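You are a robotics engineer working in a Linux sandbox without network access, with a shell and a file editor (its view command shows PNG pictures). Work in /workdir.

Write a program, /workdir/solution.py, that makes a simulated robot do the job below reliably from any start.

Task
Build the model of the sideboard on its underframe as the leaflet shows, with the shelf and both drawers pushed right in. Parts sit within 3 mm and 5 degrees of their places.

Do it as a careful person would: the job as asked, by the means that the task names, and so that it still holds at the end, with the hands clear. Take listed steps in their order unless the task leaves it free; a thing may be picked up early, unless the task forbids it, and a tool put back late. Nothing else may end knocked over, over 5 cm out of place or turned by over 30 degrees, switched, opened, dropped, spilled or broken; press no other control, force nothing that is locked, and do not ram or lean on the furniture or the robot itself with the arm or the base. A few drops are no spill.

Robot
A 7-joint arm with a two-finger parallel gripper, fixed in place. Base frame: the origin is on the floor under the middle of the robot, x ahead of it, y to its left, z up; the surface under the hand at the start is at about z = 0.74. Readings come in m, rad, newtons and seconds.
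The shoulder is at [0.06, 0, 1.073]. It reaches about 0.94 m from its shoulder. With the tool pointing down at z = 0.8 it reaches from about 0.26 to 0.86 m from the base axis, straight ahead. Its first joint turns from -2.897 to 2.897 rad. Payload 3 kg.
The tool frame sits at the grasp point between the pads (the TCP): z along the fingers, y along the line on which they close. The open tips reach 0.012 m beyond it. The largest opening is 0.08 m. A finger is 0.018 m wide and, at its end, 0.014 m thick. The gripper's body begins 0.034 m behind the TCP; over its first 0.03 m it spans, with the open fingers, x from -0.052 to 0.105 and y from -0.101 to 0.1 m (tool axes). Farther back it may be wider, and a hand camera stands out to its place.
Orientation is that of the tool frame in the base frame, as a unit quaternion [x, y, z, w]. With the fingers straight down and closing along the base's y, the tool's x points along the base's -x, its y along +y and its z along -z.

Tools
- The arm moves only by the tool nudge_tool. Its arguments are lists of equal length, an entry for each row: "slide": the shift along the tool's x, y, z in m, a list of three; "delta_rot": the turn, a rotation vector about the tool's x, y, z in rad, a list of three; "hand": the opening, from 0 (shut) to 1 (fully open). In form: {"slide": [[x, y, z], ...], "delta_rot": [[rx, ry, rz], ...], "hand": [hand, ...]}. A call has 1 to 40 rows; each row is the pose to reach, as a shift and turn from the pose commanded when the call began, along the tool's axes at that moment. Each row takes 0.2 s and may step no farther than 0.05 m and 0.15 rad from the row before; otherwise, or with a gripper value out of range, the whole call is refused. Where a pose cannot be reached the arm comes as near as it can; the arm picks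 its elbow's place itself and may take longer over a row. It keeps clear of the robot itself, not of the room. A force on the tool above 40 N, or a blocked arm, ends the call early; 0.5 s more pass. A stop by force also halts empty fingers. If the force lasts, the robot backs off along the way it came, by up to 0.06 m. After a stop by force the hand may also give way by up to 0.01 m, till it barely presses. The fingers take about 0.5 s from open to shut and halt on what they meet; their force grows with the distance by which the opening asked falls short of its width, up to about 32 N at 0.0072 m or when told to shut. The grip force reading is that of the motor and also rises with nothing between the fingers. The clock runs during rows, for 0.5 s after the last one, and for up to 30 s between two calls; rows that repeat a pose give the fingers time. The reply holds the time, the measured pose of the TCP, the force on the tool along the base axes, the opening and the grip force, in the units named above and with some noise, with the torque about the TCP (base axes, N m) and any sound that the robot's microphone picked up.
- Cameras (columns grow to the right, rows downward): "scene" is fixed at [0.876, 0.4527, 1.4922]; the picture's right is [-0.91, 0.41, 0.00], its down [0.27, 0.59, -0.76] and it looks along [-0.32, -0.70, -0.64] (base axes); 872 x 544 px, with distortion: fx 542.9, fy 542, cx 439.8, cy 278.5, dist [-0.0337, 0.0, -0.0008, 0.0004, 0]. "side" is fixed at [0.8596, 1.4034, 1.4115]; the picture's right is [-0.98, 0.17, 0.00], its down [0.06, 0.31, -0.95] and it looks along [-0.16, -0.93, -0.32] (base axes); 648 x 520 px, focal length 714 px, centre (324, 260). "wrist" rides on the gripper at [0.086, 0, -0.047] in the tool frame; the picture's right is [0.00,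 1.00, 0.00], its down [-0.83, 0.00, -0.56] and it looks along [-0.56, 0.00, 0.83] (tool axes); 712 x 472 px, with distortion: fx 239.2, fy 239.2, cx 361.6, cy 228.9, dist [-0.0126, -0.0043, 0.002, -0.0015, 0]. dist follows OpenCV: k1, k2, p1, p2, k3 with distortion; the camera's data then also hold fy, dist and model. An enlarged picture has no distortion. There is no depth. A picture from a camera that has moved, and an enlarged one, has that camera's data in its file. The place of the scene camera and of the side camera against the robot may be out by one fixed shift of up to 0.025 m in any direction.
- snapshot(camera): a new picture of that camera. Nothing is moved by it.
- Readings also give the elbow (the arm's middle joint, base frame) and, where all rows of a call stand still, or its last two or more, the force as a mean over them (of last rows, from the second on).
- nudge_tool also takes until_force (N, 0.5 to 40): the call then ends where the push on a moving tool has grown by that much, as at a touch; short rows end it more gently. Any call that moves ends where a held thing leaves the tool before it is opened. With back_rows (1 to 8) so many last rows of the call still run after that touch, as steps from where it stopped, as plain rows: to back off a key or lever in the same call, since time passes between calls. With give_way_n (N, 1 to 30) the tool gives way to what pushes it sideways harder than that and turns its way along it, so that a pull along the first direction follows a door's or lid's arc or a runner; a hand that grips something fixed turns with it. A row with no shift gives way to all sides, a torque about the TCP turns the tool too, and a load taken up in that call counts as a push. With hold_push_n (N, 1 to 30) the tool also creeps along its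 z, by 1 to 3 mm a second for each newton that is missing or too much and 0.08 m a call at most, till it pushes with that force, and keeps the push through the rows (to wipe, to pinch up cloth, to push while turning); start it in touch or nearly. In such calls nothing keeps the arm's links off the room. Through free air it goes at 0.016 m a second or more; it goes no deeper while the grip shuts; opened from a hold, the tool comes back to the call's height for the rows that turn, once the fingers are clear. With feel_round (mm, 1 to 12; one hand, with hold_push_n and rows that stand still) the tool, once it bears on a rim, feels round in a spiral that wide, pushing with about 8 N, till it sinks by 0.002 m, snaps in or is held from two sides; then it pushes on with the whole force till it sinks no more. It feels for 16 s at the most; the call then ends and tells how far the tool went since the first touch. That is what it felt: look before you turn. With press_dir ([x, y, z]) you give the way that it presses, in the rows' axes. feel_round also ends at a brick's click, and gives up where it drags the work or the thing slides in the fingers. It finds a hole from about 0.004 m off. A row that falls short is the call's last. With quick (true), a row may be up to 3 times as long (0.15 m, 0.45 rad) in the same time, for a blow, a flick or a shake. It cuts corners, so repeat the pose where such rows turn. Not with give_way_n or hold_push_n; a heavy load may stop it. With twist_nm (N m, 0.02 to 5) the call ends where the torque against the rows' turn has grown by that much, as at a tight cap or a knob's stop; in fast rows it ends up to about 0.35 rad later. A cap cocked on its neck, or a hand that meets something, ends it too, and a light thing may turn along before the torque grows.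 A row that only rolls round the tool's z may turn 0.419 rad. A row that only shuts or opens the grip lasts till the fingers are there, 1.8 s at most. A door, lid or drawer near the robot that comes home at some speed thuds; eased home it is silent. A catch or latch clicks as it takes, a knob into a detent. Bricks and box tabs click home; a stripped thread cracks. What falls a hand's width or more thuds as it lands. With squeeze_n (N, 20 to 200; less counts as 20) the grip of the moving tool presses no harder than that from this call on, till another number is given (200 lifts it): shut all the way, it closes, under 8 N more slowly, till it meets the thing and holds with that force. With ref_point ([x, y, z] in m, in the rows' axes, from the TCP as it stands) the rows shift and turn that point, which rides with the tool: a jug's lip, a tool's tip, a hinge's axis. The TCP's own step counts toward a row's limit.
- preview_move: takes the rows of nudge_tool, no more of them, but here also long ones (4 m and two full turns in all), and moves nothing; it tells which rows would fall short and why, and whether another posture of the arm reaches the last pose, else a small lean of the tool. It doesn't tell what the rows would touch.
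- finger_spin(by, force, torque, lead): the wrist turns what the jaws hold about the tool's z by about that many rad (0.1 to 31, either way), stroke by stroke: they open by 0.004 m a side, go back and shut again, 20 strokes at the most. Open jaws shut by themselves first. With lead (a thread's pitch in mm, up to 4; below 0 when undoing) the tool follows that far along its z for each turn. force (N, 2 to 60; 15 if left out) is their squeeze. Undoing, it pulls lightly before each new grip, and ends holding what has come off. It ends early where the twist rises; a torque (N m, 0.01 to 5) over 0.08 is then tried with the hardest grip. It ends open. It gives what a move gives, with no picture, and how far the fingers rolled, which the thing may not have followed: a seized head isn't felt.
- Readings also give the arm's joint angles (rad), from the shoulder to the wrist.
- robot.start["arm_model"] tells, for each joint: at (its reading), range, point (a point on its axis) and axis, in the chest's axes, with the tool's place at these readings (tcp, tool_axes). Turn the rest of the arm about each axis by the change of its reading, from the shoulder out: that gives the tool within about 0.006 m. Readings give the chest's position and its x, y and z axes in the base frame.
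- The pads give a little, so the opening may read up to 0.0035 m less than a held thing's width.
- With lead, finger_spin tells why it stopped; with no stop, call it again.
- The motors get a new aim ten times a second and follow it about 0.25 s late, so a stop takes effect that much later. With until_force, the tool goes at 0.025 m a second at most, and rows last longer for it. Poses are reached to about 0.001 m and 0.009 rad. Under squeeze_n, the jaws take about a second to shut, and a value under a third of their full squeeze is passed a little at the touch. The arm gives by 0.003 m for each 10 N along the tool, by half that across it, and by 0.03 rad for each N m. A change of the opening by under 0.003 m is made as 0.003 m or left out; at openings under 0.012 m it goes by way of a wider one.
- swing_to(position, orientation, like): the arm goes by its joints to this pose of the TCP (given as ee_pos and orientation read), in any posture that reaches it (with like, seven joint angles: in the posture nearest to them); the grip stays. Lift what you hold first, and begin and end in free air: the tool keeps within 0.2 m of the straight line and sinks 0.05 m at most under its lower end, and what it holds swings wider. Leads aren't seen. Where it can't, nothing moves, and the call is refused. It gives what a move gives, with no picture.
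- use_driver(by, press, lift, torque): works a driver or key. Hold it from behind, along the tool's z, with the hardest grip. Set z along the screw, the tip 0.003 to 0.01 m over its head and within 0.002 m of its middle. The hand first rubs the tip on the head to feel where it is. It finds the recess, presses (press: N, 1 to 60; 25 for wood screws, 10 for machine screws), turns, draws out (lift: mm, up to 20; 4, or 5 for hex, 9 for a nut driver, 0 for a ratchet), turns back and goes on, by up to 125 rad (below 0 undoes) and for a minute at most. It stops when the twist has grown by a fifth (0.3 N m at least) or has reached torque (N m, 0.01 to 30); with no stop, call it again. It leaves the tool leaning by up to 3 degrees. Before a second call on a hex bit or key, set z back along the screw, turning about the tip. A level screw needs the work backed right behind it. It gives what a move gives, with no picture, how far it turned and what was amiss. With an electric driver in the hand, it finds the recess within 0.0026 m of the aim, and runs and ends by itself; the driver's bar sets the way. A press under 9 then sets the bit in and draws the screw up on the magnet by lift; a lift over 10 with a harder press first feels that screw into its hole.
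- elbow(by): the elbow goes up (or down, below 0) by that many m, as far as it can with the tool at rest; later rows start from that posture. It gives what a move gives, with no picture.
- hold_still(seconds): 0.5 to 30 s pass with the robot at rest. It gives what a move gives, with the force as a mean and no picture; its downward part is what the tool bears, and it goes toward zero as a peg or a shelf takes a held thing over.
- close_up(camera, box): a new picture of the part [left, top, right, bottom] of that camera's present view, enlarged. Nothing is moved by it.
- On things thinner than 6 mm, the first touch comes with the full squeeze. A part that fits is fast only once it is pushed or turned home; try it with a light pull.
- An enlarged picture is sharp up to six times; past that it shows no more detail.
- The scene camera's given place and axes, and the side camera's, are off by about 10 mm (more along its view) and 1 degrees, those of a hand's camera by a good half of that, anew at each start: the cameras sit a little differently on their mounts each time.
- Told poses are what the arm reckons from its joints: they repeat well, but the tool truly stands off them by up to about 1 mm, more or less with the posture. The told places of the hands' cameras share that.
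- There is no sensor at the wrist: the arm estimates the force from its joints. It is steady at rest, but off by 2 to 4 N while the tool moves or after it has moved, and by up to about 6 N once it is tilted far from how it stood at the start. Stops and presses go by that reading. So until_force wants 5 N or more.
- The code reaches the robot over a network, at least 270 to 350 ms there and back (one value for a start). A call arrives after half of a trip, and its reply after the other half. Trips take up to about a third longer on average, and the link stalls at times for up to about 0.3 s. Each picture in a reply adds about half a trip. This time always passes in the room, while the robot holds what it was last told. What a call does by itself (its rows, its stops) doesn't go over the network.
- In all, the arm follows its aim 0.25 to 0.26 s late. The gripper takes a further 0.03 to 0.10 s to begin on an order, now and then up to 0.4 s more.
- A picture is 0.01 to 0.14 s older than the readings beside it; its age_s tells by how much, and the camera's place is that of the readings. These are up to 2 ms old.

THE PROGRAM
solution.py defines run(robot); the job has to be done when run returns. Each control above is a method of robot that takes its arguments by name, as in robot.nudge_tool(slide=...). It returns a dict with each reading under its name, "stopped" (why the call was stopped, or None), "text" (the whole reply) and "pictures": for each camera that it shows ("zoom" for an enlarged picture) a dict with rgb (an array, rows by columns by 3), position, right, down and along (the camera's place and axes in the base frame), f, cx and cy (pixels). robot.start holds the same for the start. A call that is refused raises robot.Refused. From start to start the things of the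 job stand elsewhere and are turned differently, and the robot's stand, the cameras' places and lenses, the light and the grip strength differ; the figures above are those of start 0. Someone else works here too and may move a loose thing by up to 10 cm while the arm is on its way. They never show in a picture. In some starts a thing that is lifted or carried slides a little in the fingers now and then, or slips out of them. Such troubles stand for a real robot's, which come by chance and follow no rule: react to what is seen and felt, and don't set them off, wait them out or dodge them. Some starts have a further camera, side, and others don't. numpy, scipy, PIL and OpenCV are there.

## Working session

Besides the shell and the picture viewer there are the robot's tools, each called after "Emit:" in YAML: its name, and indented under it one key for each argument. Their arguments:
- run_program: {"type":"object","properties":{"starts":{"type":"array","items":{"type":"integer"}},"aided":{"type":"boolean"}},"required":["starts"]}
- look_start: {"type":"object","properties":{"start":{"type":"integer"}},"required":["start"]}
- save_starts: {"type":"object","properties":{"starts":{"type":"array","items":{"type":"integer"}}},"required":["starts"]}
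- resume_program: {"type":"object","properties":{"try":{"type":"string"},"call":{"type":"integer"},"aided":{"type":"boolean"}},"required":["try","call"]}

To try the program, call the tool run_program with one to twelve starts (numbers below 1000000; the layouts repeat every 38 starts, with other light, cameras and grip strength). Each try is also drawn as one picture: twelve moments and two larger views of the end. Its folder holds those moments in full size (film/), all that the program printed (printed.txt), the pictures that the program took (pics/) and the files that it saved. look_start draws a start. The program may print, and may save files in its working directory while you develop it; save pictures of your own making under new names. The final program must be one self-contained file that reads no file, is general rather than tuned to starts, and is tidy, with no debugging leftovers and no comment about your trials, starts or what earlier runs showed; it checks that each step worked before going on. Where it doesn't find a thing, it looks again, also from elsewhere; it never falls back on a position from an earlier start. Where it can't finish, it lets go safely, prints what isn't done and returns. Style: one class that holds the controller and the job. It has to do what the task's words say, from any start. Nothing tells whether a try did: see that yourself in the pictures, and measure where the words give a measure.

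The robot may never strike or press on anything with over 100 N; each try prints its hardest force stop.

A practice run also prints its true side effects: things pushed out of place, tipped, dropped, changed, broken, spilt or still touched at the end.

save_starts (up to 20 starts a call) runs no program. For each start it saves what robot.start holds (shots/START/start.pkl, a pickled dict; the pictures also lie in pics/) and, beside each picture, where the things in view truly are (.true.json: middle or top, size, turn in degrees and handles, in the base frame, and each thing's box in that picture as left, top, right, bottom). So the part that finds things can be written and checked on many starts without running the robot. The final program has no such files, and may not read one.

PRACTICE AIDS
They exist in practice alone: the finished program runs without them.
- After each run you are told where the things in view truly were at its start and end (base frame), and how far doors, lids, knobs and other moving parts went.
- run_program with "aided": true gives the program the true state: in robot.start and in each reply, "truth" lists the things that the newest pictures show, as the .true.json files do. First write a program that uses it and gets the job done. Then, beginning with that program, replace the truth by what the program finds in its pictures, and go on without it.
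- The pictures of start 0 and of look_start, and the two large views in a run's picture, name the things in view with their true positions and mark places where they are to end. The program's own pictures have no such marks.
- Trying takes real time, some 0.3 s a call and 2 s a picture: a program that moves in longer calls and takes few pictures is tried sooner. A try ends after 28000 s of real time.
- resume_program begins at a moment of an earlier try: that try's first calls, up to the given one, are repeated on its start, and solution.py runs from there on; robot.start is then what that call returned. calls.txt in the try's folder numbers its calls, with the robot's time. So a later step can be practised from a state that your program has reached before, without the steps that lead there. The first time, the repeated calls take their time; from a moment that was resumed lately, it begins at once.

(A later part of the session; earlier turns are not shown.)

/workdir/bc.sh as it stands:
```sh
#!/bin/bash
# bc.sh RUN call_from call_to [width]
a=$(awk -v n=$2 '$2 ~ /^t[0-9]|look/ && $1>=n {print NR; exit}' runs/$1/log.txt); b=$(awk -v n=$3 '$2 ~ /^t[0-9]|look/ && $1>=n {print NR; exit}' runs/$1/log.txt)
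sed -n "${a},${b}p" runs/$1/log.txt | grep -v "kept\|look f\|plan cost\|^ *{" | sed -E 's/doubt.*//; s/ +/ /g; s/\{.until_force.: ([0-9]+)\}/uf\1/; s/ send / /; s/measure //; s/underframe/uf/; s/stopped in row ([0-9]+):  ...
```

Emit:
run_program:
  starts: [43,45,47,49,51,53,55,57,59,67,71,77]

```text
start 43: the program ran to its end; ended at 981 s after 496 calls; force stops 0; side effects: none; picture: runs/037_start43/film.png
truly, at the start (base frame, m): model underframe middle [0.62, -0.054, 0.762], turned 117.0 degrees; bottom board middle [0.418, 0.166, 0.746], turned -91.0 degrees; top board middle [0.349, 0.156, 0.746], turned -90.0 degrees; bottom board middle [0.414, -0.295, 0.746], turned 87.0 degrees; top board middle [0.328, -0.212, 0.746], turned -85.0 degrees; upright middle [0.558, 0.365, 0.801], turned 173.0 degrees; upright middle [0.593, 0.36, 0.801], turned 173.0 degrees; grooved upright middle [0.489, 0.374, 0.801], turned 173.0 degrees; grooved upright middle [0.524, 0.369, 0.801], turned 173.0 degrees; upright middle [0.628, 0.356, 0.801], turned 173.0 degrees; wide back panel middle [0.546, -0.433, 0.795], turned -87.0 degrees; narrow back panel middle [0.581, -0.431, 0.795], turned -87.0 degrees; narrow back panel middle [0.616, -0.429, 0.795], turned -87.0 degrees; wide back panel middle [0.651, -0.427, 0.795], turned -87.0 degrees; striped model door middle [0.476, -0.437, 0.795], turned -87.0 degrees; striped model door middle [0.511, -0.435, 0.795], turned -87.0 degrees
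truly, at the end (base frame, m): model underframe middle [0.622, -0.054, 0.762], turned 118.0 degrees; bottom board middle [0.642, -0.044, 0.781], turned 118.0 degrees; top board middle [0.643, -0.043, 0.878], turned 118.0 degrees; bottom board middle [0.603, -0.064, 0.781], turned -62.0 degrees; top board middle [0.603, -0.064, 0.878], turned -62.0 degrees; upright middle [0.586, 0.015, 0.83], turned 118.0 degrees; upright middle [0.547, 0.09, 0.83], turned 118.0 degrees; grooved upright middle [0.623, -0.054, 0.83], turned -62.0 degrees; grooved upright middle [0.659, -0.123, 0.83], turned 118.0 degrees; upright middle [0.699, -0.198, 0.83], turned 118.0 degrees; wide back panel middle [0.601, 0.07, 0.828], turned -62.0 degrees; narrow back panel middle [0.638, -0.002, 0.828], turned -62.0 degrees; narrow back panel middle [0.676, -0.07, 0.828], turned -62.0 degrees; wide back panel middle [0.713, -0.143, 0.828], turned -62.0 degrees; striped model door middle [0.532, 0.034, 0.828], turned -63.0 degrees; striped model door middle [0.644, -0.179, 0.828], turned -62.0 degrees
The sideboard is built.

start 45: the program ran to its end; ended at 1105 s after 531 calls; force stops 0; side effects: none; picture: runs/037_start45/film.png
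truly, at the start (base frame, m): model underframe middle [0.544, -0.03, 0.762], turned -87.0 degrees; bottom board middle [0.421, 0.205, 0.746], turned -90.0 degrees; top board middle [0.34, 0.2, 0.746], turned -89.0 degrees; bottom board middle [0.416, -0.248, 0.746], turned 87.0 degrees; top board middle [0.318, -0.219, 0.746], turned -87.0 degrees; upright middle [0.549, 0.401, 0.801], turned 178.0 degrees; upright middle [0.584, 0.4, 0.801], turned 178.0 degrees; grooved upright middle [0.479, 0.404, 0.801], turned 178.0 degrees; grooved upright middle [0.514, 0.403, 0.801], turned 178.0 degrees; upright middle [0.619, 0.399, 0.801], turned 178.0 degrees; wide back panel middle [0.564, -0.386, 0.795], turned -94.0 degrees; narrow back panel middle [0.599, -0.388, 0.795], turned -94.0 degrees; narrow back panel middle [0.634, -0.39, 0.795], turned -94.0 degrees; wide back panel middle [0.669, -0.393, 0.795], turned -94.0 degrees; striped model door middle [0.494, -0.382, 0.795], turned -94.0 degrees; striped model door middle [0.529, -0.384, 0.795], turned -94.0 degrees
truly, at the end (base frame, m): model underframe middle [0.545, -0.03, 0.762], turned -87.0 degrees; bottom board middle [0.567, -0.028, 0.781], turned 93.0 degrees; top board middle [0.522, -0.031, 0.878], turned 93.0 degrees; bottom board middle [0.522, -0.031, 0.781], turned -87.0 degrees; top board middle [0.567, -0.028, 0.878], turned -87.0 degrees; upright middle [0.54, 0.048, 0.83], turned 93.0 degrees; upright middle [0.536, 0.133, 0.83], turned 93.0 degrees; grooved upright middle [0.544, -0.029, 0.83], turned -87.0 degrees; grooved upright middle [0.549, -0.108, 0.83], turned 93.0 degrees; upright middle [0.553, -0.193, 0.83], turned 93.0 degrees; wide back panel middle [0.577, 0.093,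 0.828], turned 93.0 degrees; narrow back panel middle [0.581, 0.012, 0.828], turned -87.0 degrees; narrow back panel middle [0.586, -0.066, 0.828], turned -87.0 degrees; wide back panel middle [0.589, -0.148, 0.828], turned -87.0 degrees; striped model door middle [0.5, 0.089, 0.828], turned 93.0 degrees; striped model door middle [0.512, -0.152, 0.828], turned -87.0 degrees
The sideboard is built.

start 47: the program ran to its end; ended at 1041 s after 521 calls; force stops 0; side effects: none; picture: runs/037_start47/film.png
truly, at the start (base frame, m): model underframe middle [0.485, -0.312, 0.762], turned -115.0 degrees; bottom board middle [0.506, -0.088, 0.746], turned -135.0 degrees; top board middle [0.461, -0.037, 0.745], turned 42.0 degrees; bottom board middle [0.23, -0.364, 0.746], turned 45.0 degrees; top board middle [0.137, -0.355, 0.746], turned -133.0 degrees; upright middle [0.802, -0.135, 0.801], turned 162.0 degrees; upright middle [0.835, -0.146, 0.801], turned 162.0 degrees; grooved upright middle [0.735, -0.114, 0.801], turned 162.0 degrees; grooved upright middle [0.768, -0.125, 0.801], turned 162.0 degrees; upright middle [0.869, -0.156, 0.801], turned 162.0 degrees; wide back panel middle [0.204, -0.62, 0.795], turned -162.0 degrees; narrow back panel middle [0.215, -0.654, 0.795], turned -162.0 degrees; narrow back panel middle [0.226, -0.687, 0.795], turned -162.0 degrees; wide back panel middle [0.237, -0.72, 0.795], turned -162.0 degrees; striped model door middle [0.182, -0.554, 0.795], turned -162.0 degrees; striped model door middle [0.193, -0.587, 0.795], turned -162.0 degrees
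truly, at the end (base frame, m): model underframe middle [0.487, -0.314, 0.762], turned -114.0 degrees; bottom board middle [0.466, -0.305, 0.781], turned -114.0 degrees; top board middle [0.466, -0.305, 0.878], turned -114.0 degrees; bottom board middle [0.507, -0.323, 0.781], turned 66.0 degrees; top board middle [0.507, -0.324, 0.878], turned -114.0 degrees; upright middle [0.519, -0.243, 0.83], turned 66.0 degrees; upright middle [0.554, -0.165, 0.83], turned 66.0 degrees; grooved upright middle [0.487, -0.314, 0.83], turned -115.0 degrees; grooved upright middle [0.454, -0.385, 0.83], turned 66.0 degrees; upright middle [0.419, -0.463, 0.83], turned -114.0 degrees; wide back panel middle [0.571, -0.221, 0.828], turned 66.0 degrees; narrow back panel middle [0.538, -0.295, 0.828], turned -114.0 degrees; narrow back panel middle [0.506, -0.366, 0.828], turned -114.0 degrees; wide back panel middle [0.472, -0.44, 0.828], turned -114.0 degrees; striped model door middle [0.501, -0.189, 0.828], turned 66.0 degrees; striped model door middle [0.402, -0.408, 0.828], turned -114.0 degrees
The sideboard is built.

start 49: the program ran to its end; ended at 1205 s after 594 calls; force stops 0; side effects: none; picture: runs/037_start49/film.png
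truly, at the start (base frame, m): model underframe middle [0.586, 0.146, 0.762], turned -108.0 degrees; bottom board middle [0.428, 0.362, 0.746], turned -94.0 degrees; top board middle [0.339, 0.407, 0.746], turned -86.0 degrees; bottom board middle [0.428, -0.102, 0.745], turned -83.0 degrees; top board middle [0.341, -0.028, 0.746], turned -89.0 degrees; upright middle [0.589, 0.56, 0.801], turned 176.0 degrees; upright middle [0.624, 0.557, 0.801], turned 176.0 degrees; grooved upright middle [0.52, 0.565, 0.801], turned 176.0 degrees; grooved upright middle [0.554, 0.562, 0.801], turned 176.0 degrees; upright middle [0.659, 0.555, 0.801], turned 176.0 degrees; wide back panel middle [0.592, -0.244, 0.795], turned -115.0 degrees; narrow back panel middle [0.624, -0.259, 0.795], turned -115.0 degrees; narrow back panel middle [0.656, -0.273, 0.795], turned -115.0 degrees; wide back panel middle [0.688, -0.288, 0.795], turned -115.0 degrees; striped model door middle [0.529, -0.214, 0.795], turned -115.0 degrees; striped model door middle [0.561, -0.229, 0.795], turned -115.0 degrees
truly, at the end (base frame, m): model underframe middle [0.592, 0.146, 0.762], turned -107.0 degrees; bottom board middle [0.571, 0.152, 0.781], turned -107.0 degrees; top board middle [0.614, 0.139, 0.878], turned -107.0 degrees; bottom board middle [0.614, 0.139, 0.781], turned 73.0 degrees; top board middle [0.571, 0.153, 0.878], turned 73.0 degrees; upright middle [0.615, 0.22, 0.83], turned 73.0 degrees; upright middle [0.641, 0.302, 0.83], turned -107.0 degrees; grooved upright middle [0.592, 0.146, 0.83], turned -108.0 degrees; grooved upright middle [0.569, 0.071, 0.83], turned 73.0 degrees; upright middle [0.544, -0.01, 0.83], turned 73.0 degrees; wide back panel middle [0.665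, 0.25, 0.828], turned -107.0 degrees; narrow back panel middle [0.641, 0.171, 0.828], turned -107.0 degrees; narrow back panel middle [0.618, 0.097, 0.828], turned -107.0 degrees; wide back panel middle [0.593, 0.019, 0.828], turned -107.0 degrees; striped model door middle [0.591, 0.272, 0.828], turned -107.0 degrees; striped model door middle [0.52, 0.042, 0.828], turned -107.0 degrees
The sideboard is built.

start 51: the program ran to its end; ended at 988 s after 484 calls; force stops 0; side effects: none; picture: runs/037_start51/film.png
truly, at the start (base frame, m): model underframe middle [0.471, 0.468, 0.762], turned 101.0 degrees; bottom board middle [0.225, 0.414, 0.746], turned -44.0 degrees; top board middle [0.158, 0.375, 0.746], turned -48.0 degrees; bottom board middle [0.538, 0.143, 0.746], turned 128.0 degrees; top board middle [0.434, 0.094, 0.746], turned -45.0 degrees; upright middle [0.2, 0.653, 0.801], turned -124.0 degrees; upright middle [0.219, 0.682, 0.801], turned -124.0 degrees; grooved upright middle [0.161, 0.595, 0.801], turned -124.0 degrees; grooved upright middle [0.181, 0.624, 0.801], turned -124.0 degrees; upright middle [0.238, 0.711, 0.801], turned -124.0 degrees; wide back panel middle [0.814, 0.151, 0.795], turned -16.0 degrees; narrow back panel middle [0.824, 0.185, 0.795], turned -16.0 degrees; narrow back panel middle [0.833, 0.219, 0.795], turned -16.0 degrees; wide back panel middle [0.843, 0.252, 0.795], turned -16.0 degrees; striped model door middle [0.795, 0.084, 0.795], turned -16.0 degrees; striped model door middle [0.804, 0.118, 0.795], turned -16.0 degrees
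truly, at the end (base frame, m): model underframe middle [0.472, 0.468, 0.762], turned 101.0 degrees; bottom board middle [0.451, 0.464, 0.781], turned -79.0 degrees; top board middle [0.451, 0.464, 0.878], turned -79.0 degrees; bottom board middle [0.495, 0.472, 0.781], turned 101.0 degrees; top board middle [0.495, 0.472, 0.878], turned 101.0 degrees; upright middle [0.458, 0.544, 0.83], turned 101.0 degrees; upright middle [0.443, 0.628, 0.83], turned 101.0 degrees; grooved upright middle [0.473, 0.468, 0.83], turned -80.0 degrees; grooved upright middle [0.487, 0.391, 0.83], turned 101.0 degrees; upright middle [0.503, 0.308, 0.83], turned 101.0 degrees; wide back panel middle [0.489, 0.593, 0.828], turned 101.0 degrees; narrow back panel middle [0.504, 0.513, 0.828], turned 101.0 degrees; narrow back panel middle [0.519, 0.436, 0.828], turned 101.0 degrees; wide back panel middle [0.533, 0.357, 0.828], turned 101.0 degrees; striped model door middle [0.412, 0.579, 0.828], turned 101.0 degrees; striped model door middle [0.457, 0.342, 0.828], turned 100.0 degrees
The sideboard is built.

start 53: the program ran to its end; ended at 1143 s after 562 calls; force stops 0; side effects: none; picture: runs/037_start53/film.png
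truly, at the start (base frame, m): model underframe middle [0.481, 0.448, 0.762], turned -22.0 degrees; bottom board middle [0.195, 0.463, 0.746], turned -54.0 degrees; top board middle [0.123, 0.378, 0.745], turned -48.0 degrees; bottom board middle [0.479, 0.226, 0.746], turned 140.0 degrees; top board middle [0.465, 0.072, 0.745], turned 133.0 degrees; upright middle [0.216, 0.727, 0.801], turned -127.0 degrees; upright middle [0.237, 0.755, 0.801], turned -127.0 degrees; grooved upright middle [0.175, 0.671, 0.801], turned -127.0 degrees; grooved upright middle [0.195, 0.699, 0.801], turned -127.0 degrees; upright middle [0.258, 0.783, 0.801], turned -127.0 degrees; wide back panel middle [0.748, 0.121, 0.795], turned -59.0 degrees; narrow back panel middle [0.778, 0.139, 0.795], turned -59.0 degrees; narrow back panel middle [0.807, 0.157, 0.795], turned -59.0 degrees; wide back panel middle [0.837, 0.175, 0.795], turned -59.0 degrees; striped model door middle [0.688, 0.084, 0.795], turned -59.0 degrees; striped model door middle [0.718, 0.103, 0.795], turned -59.0 degrees
truly, at the end (base frame, m): model underframe middle [0.489, 0.468, 0.762], turned -21.0 degrees; bottom board middle [0.497, 0.489, 0.781], turned 159.0 degrees; top board middle [0.497, 0.489, 0.878], turned 159.0 degrees; bottom board middle [0.482, 0.447, 0.781], turned -21.0 degrees; top board middle [0.481, 0.446, 0.878], turned 159.0 degrees; upright middle [0.417, 0.495, 0.83], turned 159.0 degrees; upright middle [0.337, 0.526, 0.83], turned -21.0 degrees; grooved upright middle [0.489, 0.468, 0.83], turned -21.0 degrees; grooved upright middle [0.563, 0.44, 0.83], turned 159.0 degrees; upright middle [0.642, 0.41, 0.83], turned -21.0 degrees; wide back panel middle [0.391, 0.547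, 0.828], turned -21.0 degrees; narrow back panel middle [0.467, 0.518, 0.828], turned -21.0 degrees; narrow back panel middle [0.54, 0.491, 0.828], turned -21.0 degrees; wide back panel middle [0.616, 0.461, 0.828], turned -21.0 degrees; striped model door middle [0.364, 0.474, 0.828], turned -21.0 degrees; striped model door middle [0.588, 0.389, 0.828], turned -21.0 degrees
The sideboard is built.

start 55: the program ran to its end; ended at 1094 s after 541 calls; force stops 0; side effects: none; picture: runs/037_start55/film.png
truly, at the start (base frame, m): model underframe middle [0.68, 0.014, 0.762], turned -97.0 degrees; bottom board middle [0.517, 0.217, 0.746], turned -90.0 degrees; top board middle [0.423, 0.268, 0.746], turned -90.0 degrees; bottom board middle [0.531, -0.199, 0.746], turned 87.0 degrees; top board middle [0.431, -0.197, 0.745], turned 83.0 degrees; upright middle [0.645, 0.443, 0.801], turned 178.0 degrees; upright middle [0.68, 0.442, 0.801], turned 178.0 degrees; grooved upright middle [0.575, 0.445, 0.801], turned 178.0 degrees; grooved upright middle [0.61, 0.444, 0.801], turned 178.0 degrees; upright middle [0.715, 0.441, 0.801], turned 178.0 degrees; wide back panel middle [0.7, -0.36, 0.795], turned -95.0 degrees; narrow back panel middle [0.735, -0.364, 0.795], turned -95.0 degrees; narrow back panel middle [0.77, -0.367, 0.795], turned -95.0 degrees; wide back panel middle [0.804, -0.37, 0.795], turned -95.0 degrees; striped model door middle [0.63, -0.354, 0.795], turned -95.0 degrees; striped model door middle [0.665, -0.357, 0.795], turned -95.0 degrees
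truly, at the end (base frame, m): model underframe middle [0.681, 0.009, 0.762], turned -97.0 degrees; bottom board middle [0.704, 0.007, 0.781], turned 83.0 degrees; top board middle [0.659, 0.012, 0.878], turned -97.0 degrees; bottom board middle [0.659, 0.012, 0.781], turned -97.0 degrees; top board middle [0.704, 0.006, 0.878], turned -97.0 degrees; upright middle [0.69, 0.086, 0.83], turned 83.0 degrees; upright middle [0.7, 0.171, 0.83], turned 83.0 degrees; grooved upright middle [0.682, 0.009, 0.83], turned -97.0 degrees; grooved upright middle [0.673, -0.069, 0.83], turned 84.0 degrees; upright middle [0.663, -0.153, 0.83], turned 83.0 degrees; wide back panel middle [0.734, 0.124, 0.828], turned 84.0 degrees; narrow back panel middle [0.724, 0.044, 0.828], turned 83.0 degrees; narrow back panel middle [0.716, -0.034, 0.828], turned -97.0 degrees; wide back panel middle [0.707, -0.115, 0.828], turned 83.0 degrees; striped model door middle [0.657, 0.133, 0.828], turned 83.0 degrees; striped model door middle [0.629, -0.106, 0.828], turned -97.0 degrees
The sideboard is built.

start 57: the program ran to its end; ended at 1183 s after 568 calls; force stops 0; side effects: none; picture: runs/037_start57/film.png
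truly, at the start (base frame, m): model underframe middle [0.492, 0.319, 0.762], turned -39.0 degrees; bottom board middle [0.283, 0.39, 0.746], turned -46.0 degrees; top board middle [0.239, 0.321, 0.746], turned -46.0 degrees; bottom board middle [0.564, 0.096, 0.746], turned 137.0 degrees; top board middle [0.486, 0.04, 0.746], turned -47.0 degrees; upright middle [0.261, 0.609, 0.801], turned -124.0 degrees; upright middle [0.281, 0.638, 0.801], turned -124.0 degrees; grooved upright middle [0.222, 0.551, 0.801], turned -124.0 degrees; grooved upright middle [0.242, 0.58, 0.801], turned -124.0 degrees; upright middle [0.3, 0.667, 0.801], turned -124.0 degrees; wide back panel middle [0.838, 0.1, 0.795], turned -45.0 degrees; narrow back panel middle [0.863, 0.125, 0.795], turned -45.0 degrees; narrow back panel middle [0.887, 0.15, 0.795], turned -45.0 degrees; wide back panel middle [0.912, 0.175, 0.795], turned -45.0 degrees; striped model door middle [0.789, 0.05, 0.795], turned -45.0 degrees; striped model door middle [0.813, 0.075, 0.795], turned -45.0 degrees
truly, at the end (base frame, m): model underframe middle [0.493, 0.319, 0.762], turned -39.0 degrees; bottom board middle [0.507, 0.336, 0.781], turned 140.0 degrees; top board middle [0.507, 0.337, 0.878], turned 140.0 degrees; bottom board middle [0.478, 0.302, 0.781], turned -40.0 degrees; top board middle [0.479, 0.302, 0.878], turned -40.0 degrees; upright middle [0.433, 0.369, 0.83], turned 140.0 degrees; upright middle [0.367, 0.423, 0.83], turned 140.0 degrees; grooved upright middle [0.553, 0.269, 0.83], turned 141.0 degrees; grooved upright middle [0.493, 0.319, 0.83], turned -40.0 degrees; upright middle [0.619, 0.215, 0.83], turned 140.0 degrees; wide back panel middle [0.424, 0.426, 0.828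], turned -40.0 degrees; narrow back panel middle [0.487, 0.374, 0.828], turned -40.0 degrees; narrow back panel middle [0.548, 0.325, 0.828], turned -40.0 degrees; wide back panel middle [0.61, 0.272, 0.828], turned -40.0 degrees; striped model door middle [0.375, 0.366, 0.828], turned -39.0 degrees; striped model door middle [0.561, 0.212, 0.828], turned -40.0 degrees
The sideboard is built.

start 59: the program ran to its end; ended at 1175 s after 595 calls; force stops 0; side effects: none; picture: runs/037_start59/film.png
truly, at the start (base frame, m): model underframe middle [0.358, 0.48, 0.762], turned -29.0 degrees; bottom board middle [0.135, 0.511, 0.746], turned -43.0 degrees; top board middle [0.087, 0.451, 0.746], turned -46.0 degrees; bottom board middle [0.443, 0.212, 0.746], turned 133.0 degrees; top board middle [0.36, 0.156, 0.746], turned -45.0 degrees; upright middle [0.209, 0.781, 0.801], turned -137.0 degrees; upright middle [0.235, 0.805, 0.801], turned -137.0 degrees; grooved upright middle [0.158, 0.734, 0.801], turned -137.0 degrees; grooved upright middle [0.183, 0.758, 0.801], turned -137.0 degrees; upright middle [0.261, 0.829, 0.801], turned -137.0 degrees; wide back panel middle [0.684, 0.174, 0.795], turned -22.0 degrees; narrow back panel middle [0.698, 0.206, 0.795], turned -22.0 degrees; narrow back panel middle [0.711, 0.239, 0.795], turned -22.0 degrees; wide back panel middle [0.725, 0.271, 0.795], turned -22.0 degrees; striped model door middle [0.658, 0.109, 0.795], turned -22.0 degrees; striped model door middle [0.671, 0.142, 0.795], turned -22.0 degrees
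truly, at the end (base frame, m): model underframe middle [0.359, 0.48, 0.762], turned -29.0 degrees; bottom board middle [0.348, 0.461, 0.781], turned -29.0 degrees; top board middle [0.348, 0.461, 0.878], turned 151.0 degrees; bottom board middle [0.37, 0.5, 0.781], turned 151.0 degrees; top board middle [0.37, 0.5, 0.878], turned -29.0 degrees; upright middle [0.291, 0.518, 0.83], turned 151.0 degrees; upright middle [0.216, 0.559, 0.83], turned 151.0 degrees; grooved upright middle [0.359, 0.481, 0.83], turned -29.0 degrees; grooved upright middle [0.428, 0.443, 0.83], turned 152.0 degrees; upright middle [0.502, 0.402, 0.83], turned 151.0 degrees; wide back panel middle [0.273, 0.572, 0.828], turned 151.0 degrees; narrow back panel middle [0.343, 0.533, 0.828], turned 151.0 degrees; narrow back panel middle [0.412, 0.496, 0.828], turned -29.0 degrees; wide back panel middle [0.483, 0.456, 0.828], turned -29.0 degrees; striped model door middle [0.235, 0.505, 0.828], turned 151.0 degrees; striped model door middle [0.446, 0.388, 0.828], turned -29.0 degrees
The sideboard is built.

start 67: the program ran to its end; ended at 1104 s after 537 calls; force stops 0; side effects: none; picture: runs/037_start67/film.png
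truly, at the start (base frame, m): model underframe middle [0.517, 0.092, 0.762], turned -91.0 degrees; bottom board middle [0.413, 0.306, 0.746], turned -90.0 degrees; top board middle [0.322, 0.27, 0.746], turned -87.0 degrees; bottom board middle [0.424, -0.085, 0.746], turned 88.0 degrees; top board middle [0.341, -0.148, 0.746], turned -94.0 degrees; upright middle [0.592, 0.493, 0.801], turned 176.0 degrees; upright middle [0.627, 0.491, 0.801], turned 176.0 degrees; grooved upright middle [0.523, 0.499, 0.801], turned 176.0 degrees; grooved upright middle [0.557, 0.496, 0.801], turned 176.0 degrees; upright middle [0.662, 0.488, 0.801], turned 176.0 degrees; wide back panel middle [0.629, -0.291, 0.795], turned -105.0 degrees; narrow back panel middle [0.663, -0.299, 0.795], turned -105.0 degrees; narrow back panel middle [0.697, -0.308, 0.795], turned -105.0 degrees; wide back panel middle [0.731, -0.317, 0.795], turned -105.0 degrees; striped model door middle [0.561, -0.273, 0.795], turned -105.0 degrees; striped model door middle [0.595, -0.282, 0.795], turned -105.0 degrees
truly, at the end (base frame, m): model underframe middle [0.518, 0.092, 0.762], turned -91.0 degrees; bottom board middle [0.495, 0.092, 0.781], turned -91.0 degrees; top board middle [0.496, 0.092, 0.878], turned -91.0 degrees; bottom board middle [0.54, 0.091, 0.781], turned 89.0 degrees; top board middle [0.541, 0.091, 0.878], turned 89.0 degrees; upright middle [0.519, 0.17, 0.83], turned 89.0 degrees; upright middle [0.52, 0.255, 0.83], turned 89.0 degrees; grooved upright middle [0.518, 0.092, 0.83], turned -91.0 degrees; grooved upright middle [0.517, 0.014, 0.83], turned 89.0 degrees; upright middle [0.516, -0.071, 0.83], turned 90.0 degrees; wide back panel middle [0.558, 0.211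, 0.828], turned 89.0 degrees; narrow back panel middle [0.557, 0.13, 0.828], turned 89.0 degrees; narrow back panel middle [0.557, 0.052, 0.828], turned 89.0 degrees; wide back panel middle [0.555, -0.029, 0.828], turned -91.0 degrees; striped model door middle [0.481, 0.213, 0.828], turned 89.0 degrees; striped model door middle [0.477, -0.028, 0.828], turned -91.0 degrees
The sideboard is built.

start 71: the program ran to its end; ended at 944 s after 415 calls; force stops 0; side effects: none; picture: runs/037_start71/film.png
truly, at the start (base frame, m): model underframe middle [0.479, -0.161, 0.762], turned -95.0 degrees; bottom board middle [0.373, 0.054, 0.746], turned -87.0 degrees; top board middle [0.282, 0.073, 0.746], turned -88.0 degrees; bottom board middle [0.365, -0.329, 0.746], turned 89.0 degrees; top board middle [0.28, -0.327, 0.746], turned -85.0 degrees; upright middle [0.599, 0.215, 0.801], turned 169.0 degrees; upright middle [0.634, 0.208, 0.801], turned 169.0 degrees; grooved upright middle [0.531, 0.228, 0.801], turned 169.0 degrees; grooved upright middle [0.565, 0.221, 0.801], turned 169.0 degrees; upright middle [0.668, 0.201, 0.801], turned 169.0 degrees; wide back panel middle [0.56, -0.549, 0.795], turned -98.0 degrees; narrow back panel middle [0.595, -0.554, 0.795], turned -98.0 degrees; narrow back panel middle [0.63, -0.558, 0.795], turned -98.0 degrees; wide back panel middle [0.665, -0.563, 0.795], turned -98.0 degrees; striped model door middle [0.491, -0.54, 0.795], turned -98.0 degrees; striped model door middle [0.526, -0.544, 0.795], turned -98.0 degrees
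truly, at the end (base frame, m): model underframe middle [0.478, -0.163, 0.762], turned -95.0 degrees; bottom board middle [0.5, -0.164, 0.781], turned 85.0 degrees; top board middle [0.373, 0.053, 0.746], turned -87.0 degrees; bottom board middle [0.455, -0.16, 0.781], turned -95.0 degrees; top board middle [0.5, -0.165, 0.878], turned -96.0 degrees; upright middle [0.485, -0.085, 0.83], turned 85.0 degrees; upright middle [0.493, 0.0, 0.83], turned 85.0 degrees; grooved upright middle [0.477, -0.162, 0.83], turned -96.0 degrees; grooved upright middle [0.47, -0.24, 0.83], turned 84.0 degrees; upright middle [0.462, -0.325, 0.83], turned 84.0 degrees; wide back panel middle [0.528, -0.047, 0.828], turned -96.0 degrees; narrow back panel middle [0.52, -0.128, 0.828], turned -96.0 degrees; narrow back panel middle [0.512, -0.205, 0.828], turned -95.0 degrees; wide back panel middle [0.504, -0.286, 0.828], turned -95.0 degrees; striped model door middle [0.451, -0.039, 0.828], turned -96.0 degrees; striped model door middle [0.427, -0.279, 0.828], turned -95.0 degrees
Stopped: the arm doesn't get to where it has to be. Not done: front top board, shelf, lower drawer, upper drawer.

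start 77: the program ran to its end; ended at 1708 s after 842 calls; force stops 0; side effects: none; picture: runs/037_start77/film.png
truly, at the start (base frame, m): model underframe middle [0.552, -0.007, 0.762], turned -87.0 degrees; bottom board middle [0.41, 0.226, 0.746], turned -92.0 degrees; top board middle [0.34, 0.195, 0.746], turned -90.0 degrees; bottom board middle [0.42, -0.233, 0.746], turned 86.0 degrees; top board middle [0.315, -0.184, 0.745], turned 83.0 degrees; upright middle [0.555, 0.395, 0.801], turned 174.0 degrees; upright middle [0.59, 0.391, 0.801], turned 174.0 degrees; grooved upright middle [0.485, 0.402, 0.801], turned 174.0 degrees; grooved upright middle [0.52, 0.398, 0.801], turned 174.0 degrees; upright middle [0.625, 0.388, 0.801], turned 174.0 degrees; wide back panel middle [0.603, -0.383, 0.795], turned -101.0 degrees; narrow back panel middle [0.637, -0.389, 0.795], turned -101.0 degrees; narrow back panel middle [0.672, -0.396, 0.795], turned -101.0 degrees; wide back panel middle [0.706, -0.403, 0.795], turned -101.0 degrees; striped model door middle [0.534, -0.37, 0.795], turned -101.0 degrees; striped model door middle [0.568, -0.376, 0.795], turned -101.0 degrees
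truly, at the end (base frame, m): model underframe middle [0.56, -0.012, 0.762], turned -89.0 degrees; bottom board middle [0.583, -0.012, 0.781], turned 91.0 degrees; top board middle [0.538, -0.012, 0.878], turned 91.0 degrees; bottom board middle [0.538, -0.012, 0.781], turned -89.0 degrees; top board middle [0.583, -0.011, 0.878], turned 91.0 degrees; upright middle [0.559, 0.066, 0.83], turned 91.0 degrees; upright middle [0.557, 0.151, 0.83], turned 91.0 degrees; grooved upright middle [0.561, -0.012, 0.83], turned -89.0 degrees; grooved upright middle [0.562, -0.09, 0.83], turned 91.0 degrees; upright middle [0.564, -0.175, 0.83], turned 91.0 degrees; wide back panel middle [0.597, 0.11, 0.828], turned 91.0 degrees; narrow back panel middle [0.598, 0.028, 0.828], turned 91.0 degrees; narrow back panel middle [0.601, -0.05, 0.828], turned -89.0 degrees; wide back panel middle [0.601, -0.132, 0.828], turned -89.0 degrees; striped model door middle [0.519, 0.108, 0.828], turned 91.0 degrees; striped model door middle [0.524, -0.133, 0.828], turned -89.0 degrees
The sideboard is built.
```

```bash
cd /workdir && python3 dr.py 037 71,77 200 | head -120; ls runs/037_start71 | head -30
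```

```text
== 71
14: M n0.69 down M miss@387 miss@388 miss@389 unwind miss@390 miss@391 miss@392 miss@393 unwind miss@394 miss@395 miss@396 miss@397 unwind miss@398 down miss@399 miss@400 miss@401 unwind miss@402 miss
== 77
0: M f45 down f93 M f137 f160 down f166 M SLIP ck175 s.86 M off0.1
2: M s(rack).74 M f239 M n0.03 SLIP ck246 s.79 M n0.03 M off0.5
6: M SLIP ck363 s.89 n0.22 down n0.11 M off0.6
calls.txt
ck0022.pkl
ck0058.pkl
ck0077.pkl
ck0094.pkl
ck0111.pkl
ck0128.pkl
ck0145.pkl
ck0162.pkl
ck0184.pkl
ck0206.pkl
ck0228.pkl
ck0266.pkl
ck0290.pkl
ck0312.pkl
ck0333.pkl
film
film.png
fit0035.jpg
fit0040.jpg
fit0047.jpg
fit0055.jpg
fit0058.jpg
fit0060.jpg
fit0065.jpg
fit0068.jpg
fit0074.jpg
fit0077.jpg
fit0079.jpg
fit0084.jpg
```

```bash
cd /workdir && cat src/50_robot.py
```

```text
# ---------------------------------------------------------------- the job

LYING = np.array([5 * MM, 5 * MM, 0.3 * MM, 0.002, 0.002, 0.1])
TAPS = [(0, 0)] + [(radius * MM * np.cos(angle), radius * MM * np.sin(angle))
                   for radius, count in ((1.3, 4), (2.2, 8)) for angle in np.arange(count) * 2 * np.pi / count]
# Ways to vary a route: how much higher it goes, how far it first goes inward and with what lean, and its toll.
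DETOURS = ((0, 0, 0, 0), (0.04, 0, 0, 3), (0.11, 0, 0, 6), (0, 0.01, 0, 9), (0.11, 0.18, 0, 30), (0.05, 0.05, -0.85, 30))
ROBOT_COLUMN = (EYE, np.array([box((-150, 170), 280, (0, 1200))]))


class Stuck(Exception):
    """The job can't go on."""


class Lost(Exception):
    """The part is no longer in the fingers."""


class Sideboard:
    """Drives the arm and builds the model."""

    def __init__(self, robot):
        self.robot = robot
        self.reply = robot.start
        self.offset = np.zeros(3)
        self.offsets = []
        self.arm = make_arm(robot.start)
        self.aim = self.tool()
        self.aim_doubt = 1.0
        self.opening = WIDEST
        self.correction = EYE
        self.lens = make_view(robot.start["pictures"]["wrist"], WIDEST, EYE)
        self.table = TABLE_HEIGHT
        self.things = []
        self.model = None
        self.held = None
        self.hold = EYE
        self.grip = None
        self.ground = None
        self.failed_grips = []
        self.done = 0

    # ------------------------------------------------------------ moving

    def tool(self):
        """The measured pose of the tool, in the frame in which the wrist camera is told."""
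        return pose(self.reply["ee_pos"] + self.offset, Rotation.from_quat(self.reply["orientation"]).as_matrix())

    def heed(self, reply):
        """Keep the readings of a move, and see that the part is still in the fingers."""
        self.reply = reply
        if self.held:
            gone = reply["gripper_width"] < self.grip.width / 3
            if reply["stopped"] or not gone:
                self.held.pose = self.tool() @ self.hold
            if gone:
                self.held, self.aim, self.aim_doubt = None, self.tool(), 1.0
                log('LOST', reply['stopped'])  #DEV
                raise Lost

    def send(self, rows, free=True, **options):
        """Go through these poses; tells whether the arm got to the last one.

        Rows count from the commanded pose, which is never told, so it is reckoned along and
        drawn toward the readings whenever the tool stands free.
        """
        while rows:
            steps = list(itertools.takewhile(lambda step: norm(rotvec(step)) < 2.9, (inv(self.aim) @ row for row in rows[:ROWS])))
            self.heed(self.robot.nudge_tool(slide=[step[:3, 3].tolist() for step in steps],
                                            delta_rot=[rotvec(step).tolist() for step in steps],
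                                            hand=[self.opening / WIDEST] * len(steps), **options))
            self.aim, rows = rows[len(steps) - 1], rows[len(steps):]
            miss = inv(self.aim) @ self.tool()
            if self.reply["stopped"] or norm(miss[:3, 3]) > 0.012 or norm(rotvec(miss)) > 0.06:
                self.aim, self.aim_doubt = self.tool(), 1.0
                return False
            if free:
                way = max(norm(step[:3, 3]) for step in steps)
                shift_doubt = self.aim_doubt * (1 + (way / 0.08) ** 2)
                self.aim = self.aim @ pose(miss[:3, 3] * shift_doubt / (1 + shift_doubt),
                                           rotvec(miss) * self.aim_doubt / (1 + self.aim_doubt))
                self.aim_doubt = self.aim_doubt / (1 + self.aim_doubt) + 0.002
        return True

    def line(self, goal, step=0.02, rest=1, **options):
        return self.send(rows_between(self.aim, goal, step) + [goal] * rest, **options)

    def set_hand(self, opening, **options):
        self.opening = float(np.clip(opening, 0, WIDEST))
        self.send([self.aim], free=False, **options)

    def stands(self, thing, without=()):
        return not any(thing is other for other in (self.held, *without))

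    def solids(self, *without):
        """All that stands on the table."""
        return [solid for thing in self.things if self.stands(thing, without) for solid in placed(SHAPES[thing.kind], thing.pose)]

    def travel(self, goal, *then):
        """Go to a pose in free air so that the arm also gets to the poses after it; a wound-up arm starts anew."""
        ahead = [row for a, b in zip((goal, *then), then) for row in rows_between(a, b)]
        for _ in range(3):
            if self.steer(goal, ahead):
                return
            self.unwind()
        raise Stuck("the arm doesn't get to where it has to be")

    def steer(self, goal, ahead):
        """Go to a pose, swivelling the arm on the way so that it also gets through the rows ahead; tells whether it is there."""
        blocked, margin, misses, idle = [], 0.025, 0, 0

        def plan(rows):
            return next_swivel(self.arm, self.reply["joint angles"], [self.aim] + rows, ahead, blocked)

        def easiest_route():
            tried = []
            for higher, inward, lean, toll in DETOURS:
                rows = self.route(goal, margin + higher, inward, lean)
                tried.append((plan(rows)[2] + toll, rows))
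                log('     plan cost %.1f' % tried[-1][0], higher, inward)  #DEV
                if min(cost for cost, _ in tried) < 20 + toll / 2:
                    break
            return min(tried, key=lambda route: route[0])[1]

        rows = easiest_route()
        while rows and misses < 3:
            count, posture, cost = plan(rows)
            if idle > 5 or cost > 15 and count > 4:
                count, posture = 4, None
            if not self.send(rows[:count]):
                blocked.append(self.reply["joint angles"])
                margin, misses = margin + 0.08 * bool(self.reply["stopped"]), misses + 1
                rows = easiest_route()
            elif posture is None:
                rows, idle = rows[count:], 0
            else:
                rows, idle = rows[count:] or [goal], 1 + idle * (count == 0 or count == len(rows) == 1)
                self.swing(self.tool(), posture)
                miss = norm(posture - self.reply["joint angles"])
                blocked += [posture] * bool(miss > 0.35)
                idle += 2 * (miss > 0.15)
        return norm(goal[:3, 3] - self.aim[:3, 3]) < 0.04 and norm(rotvec(inv(goal) @ self.aim)) < 0.3

    def unwind(self):
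        """Lift the hand high over the table and bring the arm to its plain posture."""
        log('NOTE unwind')  #DEV
        self.line(within_reach(shifted(self.aim, UP * max(0, self.table + 0.33 - self.aim[2, 3]))), ROW_SHIFT)
        bearing, _, height = to_polar(self.aim)[:3]
        if height > self.table + 0.22:
            self.swing(from_polar(bearing, 0.45, self.table + 0.38), np.r_[bearing, PLAIN_POSTURE])

    def swing(self, tool, posture):
        """Have the robot take the posture nearest to this one that gives this tool pose, if it can."""
        with suppress(self.robot.Refused):
            self.heed(self.robot.swing_to(position=(tool[:3, 3] - self.offset).tolist(), like=posture.tolist(),
                                          orientation=Rotation.from_matrix(tool[:3, :3]).as_quat().tolist()))
            self.aim, self.aim_doubt = self.tool(), 1.0
        log('     swivel', posture, np.array(self.reply['joint angles']), pv(inv(tool) @ self.tool()), self.reply['stopped'] or '')  #DEV

    def hazards(self):
        """A map of how hard it is to get a part back that falls there: on or behind the model, off the table or on the robot."""
        back = apply(self.model.pose, np.array(list(itertools.product((-0.6, 0.6), (0.02, 0.5), [0]))))
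        model = apply(self.model.pose, corners(SHAPES["bottom board"]) * (1, 2, 1))
        gap = np.vstack([model, apply(self.all_of("leaflet")[0].pose, corners(SHAPES["leaflet"]))])
        return (2 * (depth_map(model) > -0.03) + np.clip(depth_map(back) / 0.02, 0, 1) * np.clip(9 + depth_map(gap) / 0.015, 2, 9)
                + 3 * (self.ground < -0.01) + 100 * height_map([ROBOT_COLUMN], 0.01))

    def route(self, goal, margin, inward, lean):
        """Rows to the goal, clear of all things; a part in the hand goes low and, where it can, over bare table in front.

        With inward, they begin by going so far toward the robot and leaning the hand so, which gives the wrist room to turn.
        """
        if margin < 0.05 and norm(goal[:3, 3] - self.aim[:3, 3]) < 0.03 and norm(rotvec(inv(goal) @ self.aim)) < 0.3:
            return rows_between(self.aim, goal) + [goal]
        tops = height_map(self.solids(), 0.016)
        heights = np.maximum(tops, self.table + 0.02) + margin
        points = filling([(EYE, hand_boxes(max(self.opening, self.reply["gripper_width"])))], 0.02)
        if self.held:
            load = filling([(self.hold, SHAPES[self.held.kind].hull[None])], 0.02)
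            points = np.vstack([points, load])
            risks = (tops > 0) + 4 * (tops > self.table + 0.06) + self.hazards()

        def cost(polar):
            tools = from_polar(*polar.T)
            awkward = 4 * cramp(polar) + np.maximum(0, [stretch(tools) - ARM_LENGTH + 0.02, 0.26 - stretch(tools)]).sum(0) / 0.004
            if self.held:
                awkward += 4 * risks[cells_of(carried(load, tools))].mean(1) + (polar[:, 2] - self.table) / 0.05
            return np.sum(1 + awkward) + np.abs(np.diff(polar[:, 2])).sum() / 0.02

        start, end = to_polar(self.aim), to_polar(goal)
        firsts, lasts = (polars_round(tool, 0.13, *wider * bool(self.held)) for tool, wider in ((self.aim, [0.22, 0.33]), (goal, [0.26])))
        firsts = [np.r_[start[0], max(start[1] - inward, 0.36), start[2:4], 0, lean]] if inward else firsts
        ways = (lowest_way([start, first, last, end], points, heights, 0 if self.held else self.table + 0.125)
                for first in firsts for last in lasts if min(first[1], last[1]) >= min(start[1], end[1], NEAREST))
        across = [within_reach(tool) for tool in from_polar(*min(ways, key=cost).T)]
        stops = [self.aim, across[0], *across[:-1:3], across[-1], across[-1], goal, goal]
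        return [row for a, b in zip(stops, stops[1:]) for row in rows_between(a, b, ROW_SHIFT + MM, ROW_TURN + 0.005)]

    # ------------------------------------------------------------ seeing

    def look(self, points=None):
        """A view from the wrist, enlarged to these points if any are given."""
        reply = None
        if points is not None:
            view = self.lens
            view.pose = self.tool() @ CAMERA_MOUNT @ self.correction
            size = np.array(view.image.shape[1::-1])
            pixels = project(view, points)
            pixels = pixels[in_picture(view, pixels)]
            if len(pixels):
                low, high = pixels.min(0), pixels.max(0)
                half = size / 2 * np.clip(((high - low + 30) / size).max(), 0.17, 1)
                middle = np.clip((low + high) / 2, half, size - half)
                if half[0] < 0.42 * size[0]:
                    reply = self.robot.close_up(camera="wrist", box=np.r_[middle - half, middle + half].astype(int).tolist())
        reply = reply or self.robot.snapshot(camera="wrist")
        view = make_view(next(iter(reply["pictures"].values())), self.reply["gripper_width"], self.correction)
        self.offsets.append(view.tool[:3, 3] - self.reply["ee_pos"])
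        change = np.median(self.offsets[-9:], 0) - self.offset
        self.offset, self.aim = self.offset + change, shifted(self.aim, change)
        if self.held:
            view.hand += placed(SHAPES[self.held.kind], view.tool @ self.hold)
        return view

    def add(self, kind, where, base=None, seat=None):
        self.things.append(SimpleNamespace(kind=kind, pose=where, home=where, handled=False, faint=False, base=base, seat=seat))
        return self.things[-1]

    def all_of(self, kind):
        return [thing for thing in self.things if thing.kind == kind]

    def members(self, base):
        return [thing for thing in self.things if thing.base is base]

    def whole(self, base, *without):
        """The shape of a thing with all that sits in it."""
        return join([(SHAPES[part.kind], inv(base.pose) @ part.pose) for part in [base] + self.members(base) if self.stands(part, without)])

    def shift_whole(self, base, where):
        for part in self.members(base):
            part.pose = where @ inv(base.pose) @ part.pose
        base.pose = where

    def find(self, views, shape, levels, middle, reach, without=(), two_ways=True, rest=EYE, count=10):
        """Places for a shape that rests so on the table, clear of the known things and of each other, the best first."""
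        others, resting = self.solids(*without), join([(shape, rest)])
        taken, fits, seen = others + [ROBOT_COLUMN], [], []

        def is_free(where):
            return clearance([(where @ rest, shape.hull[None])], taken) > -8 * MM

        for guess in filter(is_free, likely_poses(views, resting, self.table, levels, middle, reach, np.pi * (2 - two_ways), count)):
            guess = search_pose(views, resting, guess, others, (5 * MM, 5 * MM, 0, 0, 0, 0.04), 4)
            fits += [fit_pose(views, resting, guess @ turn, others, LYING) for turn in (EYE, HALF_TURN)[:1 + two_ways]]
        for fit in sorted(fits, key=lambda fit: -fit.support):
            if fit.count > 40 and is_free(fit.pose):
                fit.pose = fit.pose @ rest
                seen.append(fit)
                taken.append((fit.pose, shape.hull[None]))
        return seen

    def survey(self):
        """Look over the table, learn how the camera sits, and find the kit."""
        scene = self.robot.start["pictures"]["scene"]
        spot = scene["position"] + scene["along"] * (self.table - scene["position"][2]) / scene["along"][2]
        bearing = np.arctan2(*(spot - SHOULDER)[1::-1])
        middle = from_polar(bearing, 0.45, self.table)[:3, 3]
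        side = 1 if to_polar(self.aim)[0] > bearing else -1
        self.line(shifted(self.aim, UP * (1.1 - self.aim[2, 3])), 0.04, 0)
        tours = ([(0.65 * side, 0.38, 1.08), (0.55 * side, 0.54, 1.1, 0.9 * side), (0.1 * side, 0.52, 1.08, 1.7), (0, 0.42, 1.1, 3.0, 0, -0.3),
                  (0, 0.36, 1.04), (-0.1 * side, 0.52, 1.08, -1.5), (-0.55 * side, 0.54, 1.1, -0.9 * side), (-0.65 * side, 0.38, 1.08)],
                 [(-side, 0.5, 1.06, 0.8), (-0.3 * side, 0.45, 1.03, 0.5), (0.3 * side, 0.45, 1.03, -0.5), (side, 0.5, 1.06, -0.8)])
        views = []
        for tour in tours:
            for turn, *rest in tour:
                self.travel(from_polar(bearing + turn, *rest))
                views.append(self.look())
            self.correction, self.table, marks = calibrate(views, middle)
            if marks > 60 and self.find_kit(views, middle):
                return
        raise Stuck("the kit was not found on the table")

    def find_kit(self, views, middle):
        self.things = []
        for kind, number, least in (("bottom board", 2, 0.7), ("top board", 2, 0.7), ("underframe", 1, 0.65), ("upright rack", 1, 0.55),
                                    ("panel rack", 1, 0.55), ("drawer", 2, 0.62), ("leaflet", 1, 0.6)):
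            contents = RACK_CONTENTS.get(kind, [])
            shape = join([(SHAPES[kind], EYE)] + [(SHAPES[name], in_slot(k)) for k, name in enumerate(contents)])
            fits = self.find(views, shape, LEVELS[kind], middle, 0.65, two_ways=kind not in ("upright rack", "leaflet"))[:number]
            if len(fits) < number or fits[-1].support < least:
                return False
            for fit in fits:
                if kind == "underframe" and fit.pose[:3, 1] @ (fit.pose[:3, 3] - SHOULDER) < 0:
                    fit.pose = fit.pose @ HALF_TURN
                base = self.add(kind, fit.pose)
                if kind == "drawer":
                    self.tell_front(views, base)
                for k, name in enumerate(contents):
                    self.add(name, fit.pose @ in_slot(k), base, in_slot(k))
        self.model = self.all_of("underframe")[0]
        feet = np.vstack([apply(thing.pose, corners(SHAPES[thing.kind]))[:, :2] for thing in self.things if thing.kind != "leaflet"])
        self.ground = depth_map(feet)
        return True

    def tell_front(self, views, drawer):
        """Turn what is known of a drawer so that its dark wall is its front."""
        rims = np.array([[(x, y, 39) for x in range(-24, 25, 4)] for y in (-37.5, 37.5)]) * MM
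        front, back = brightness(views, apply(drawer.pose, rims), self.solids(drawer))
        log('     front %.2f' % (front / back))  #DEV
        if front > back:
            drawer.pose = drawer.pose @ HALF_TURN
```

```bash
cd /workdir && ./bc.sh 037_start71 366 415 230 | head -150
```

```text
sed: -e expression #1, char 5: unexpected ','
```

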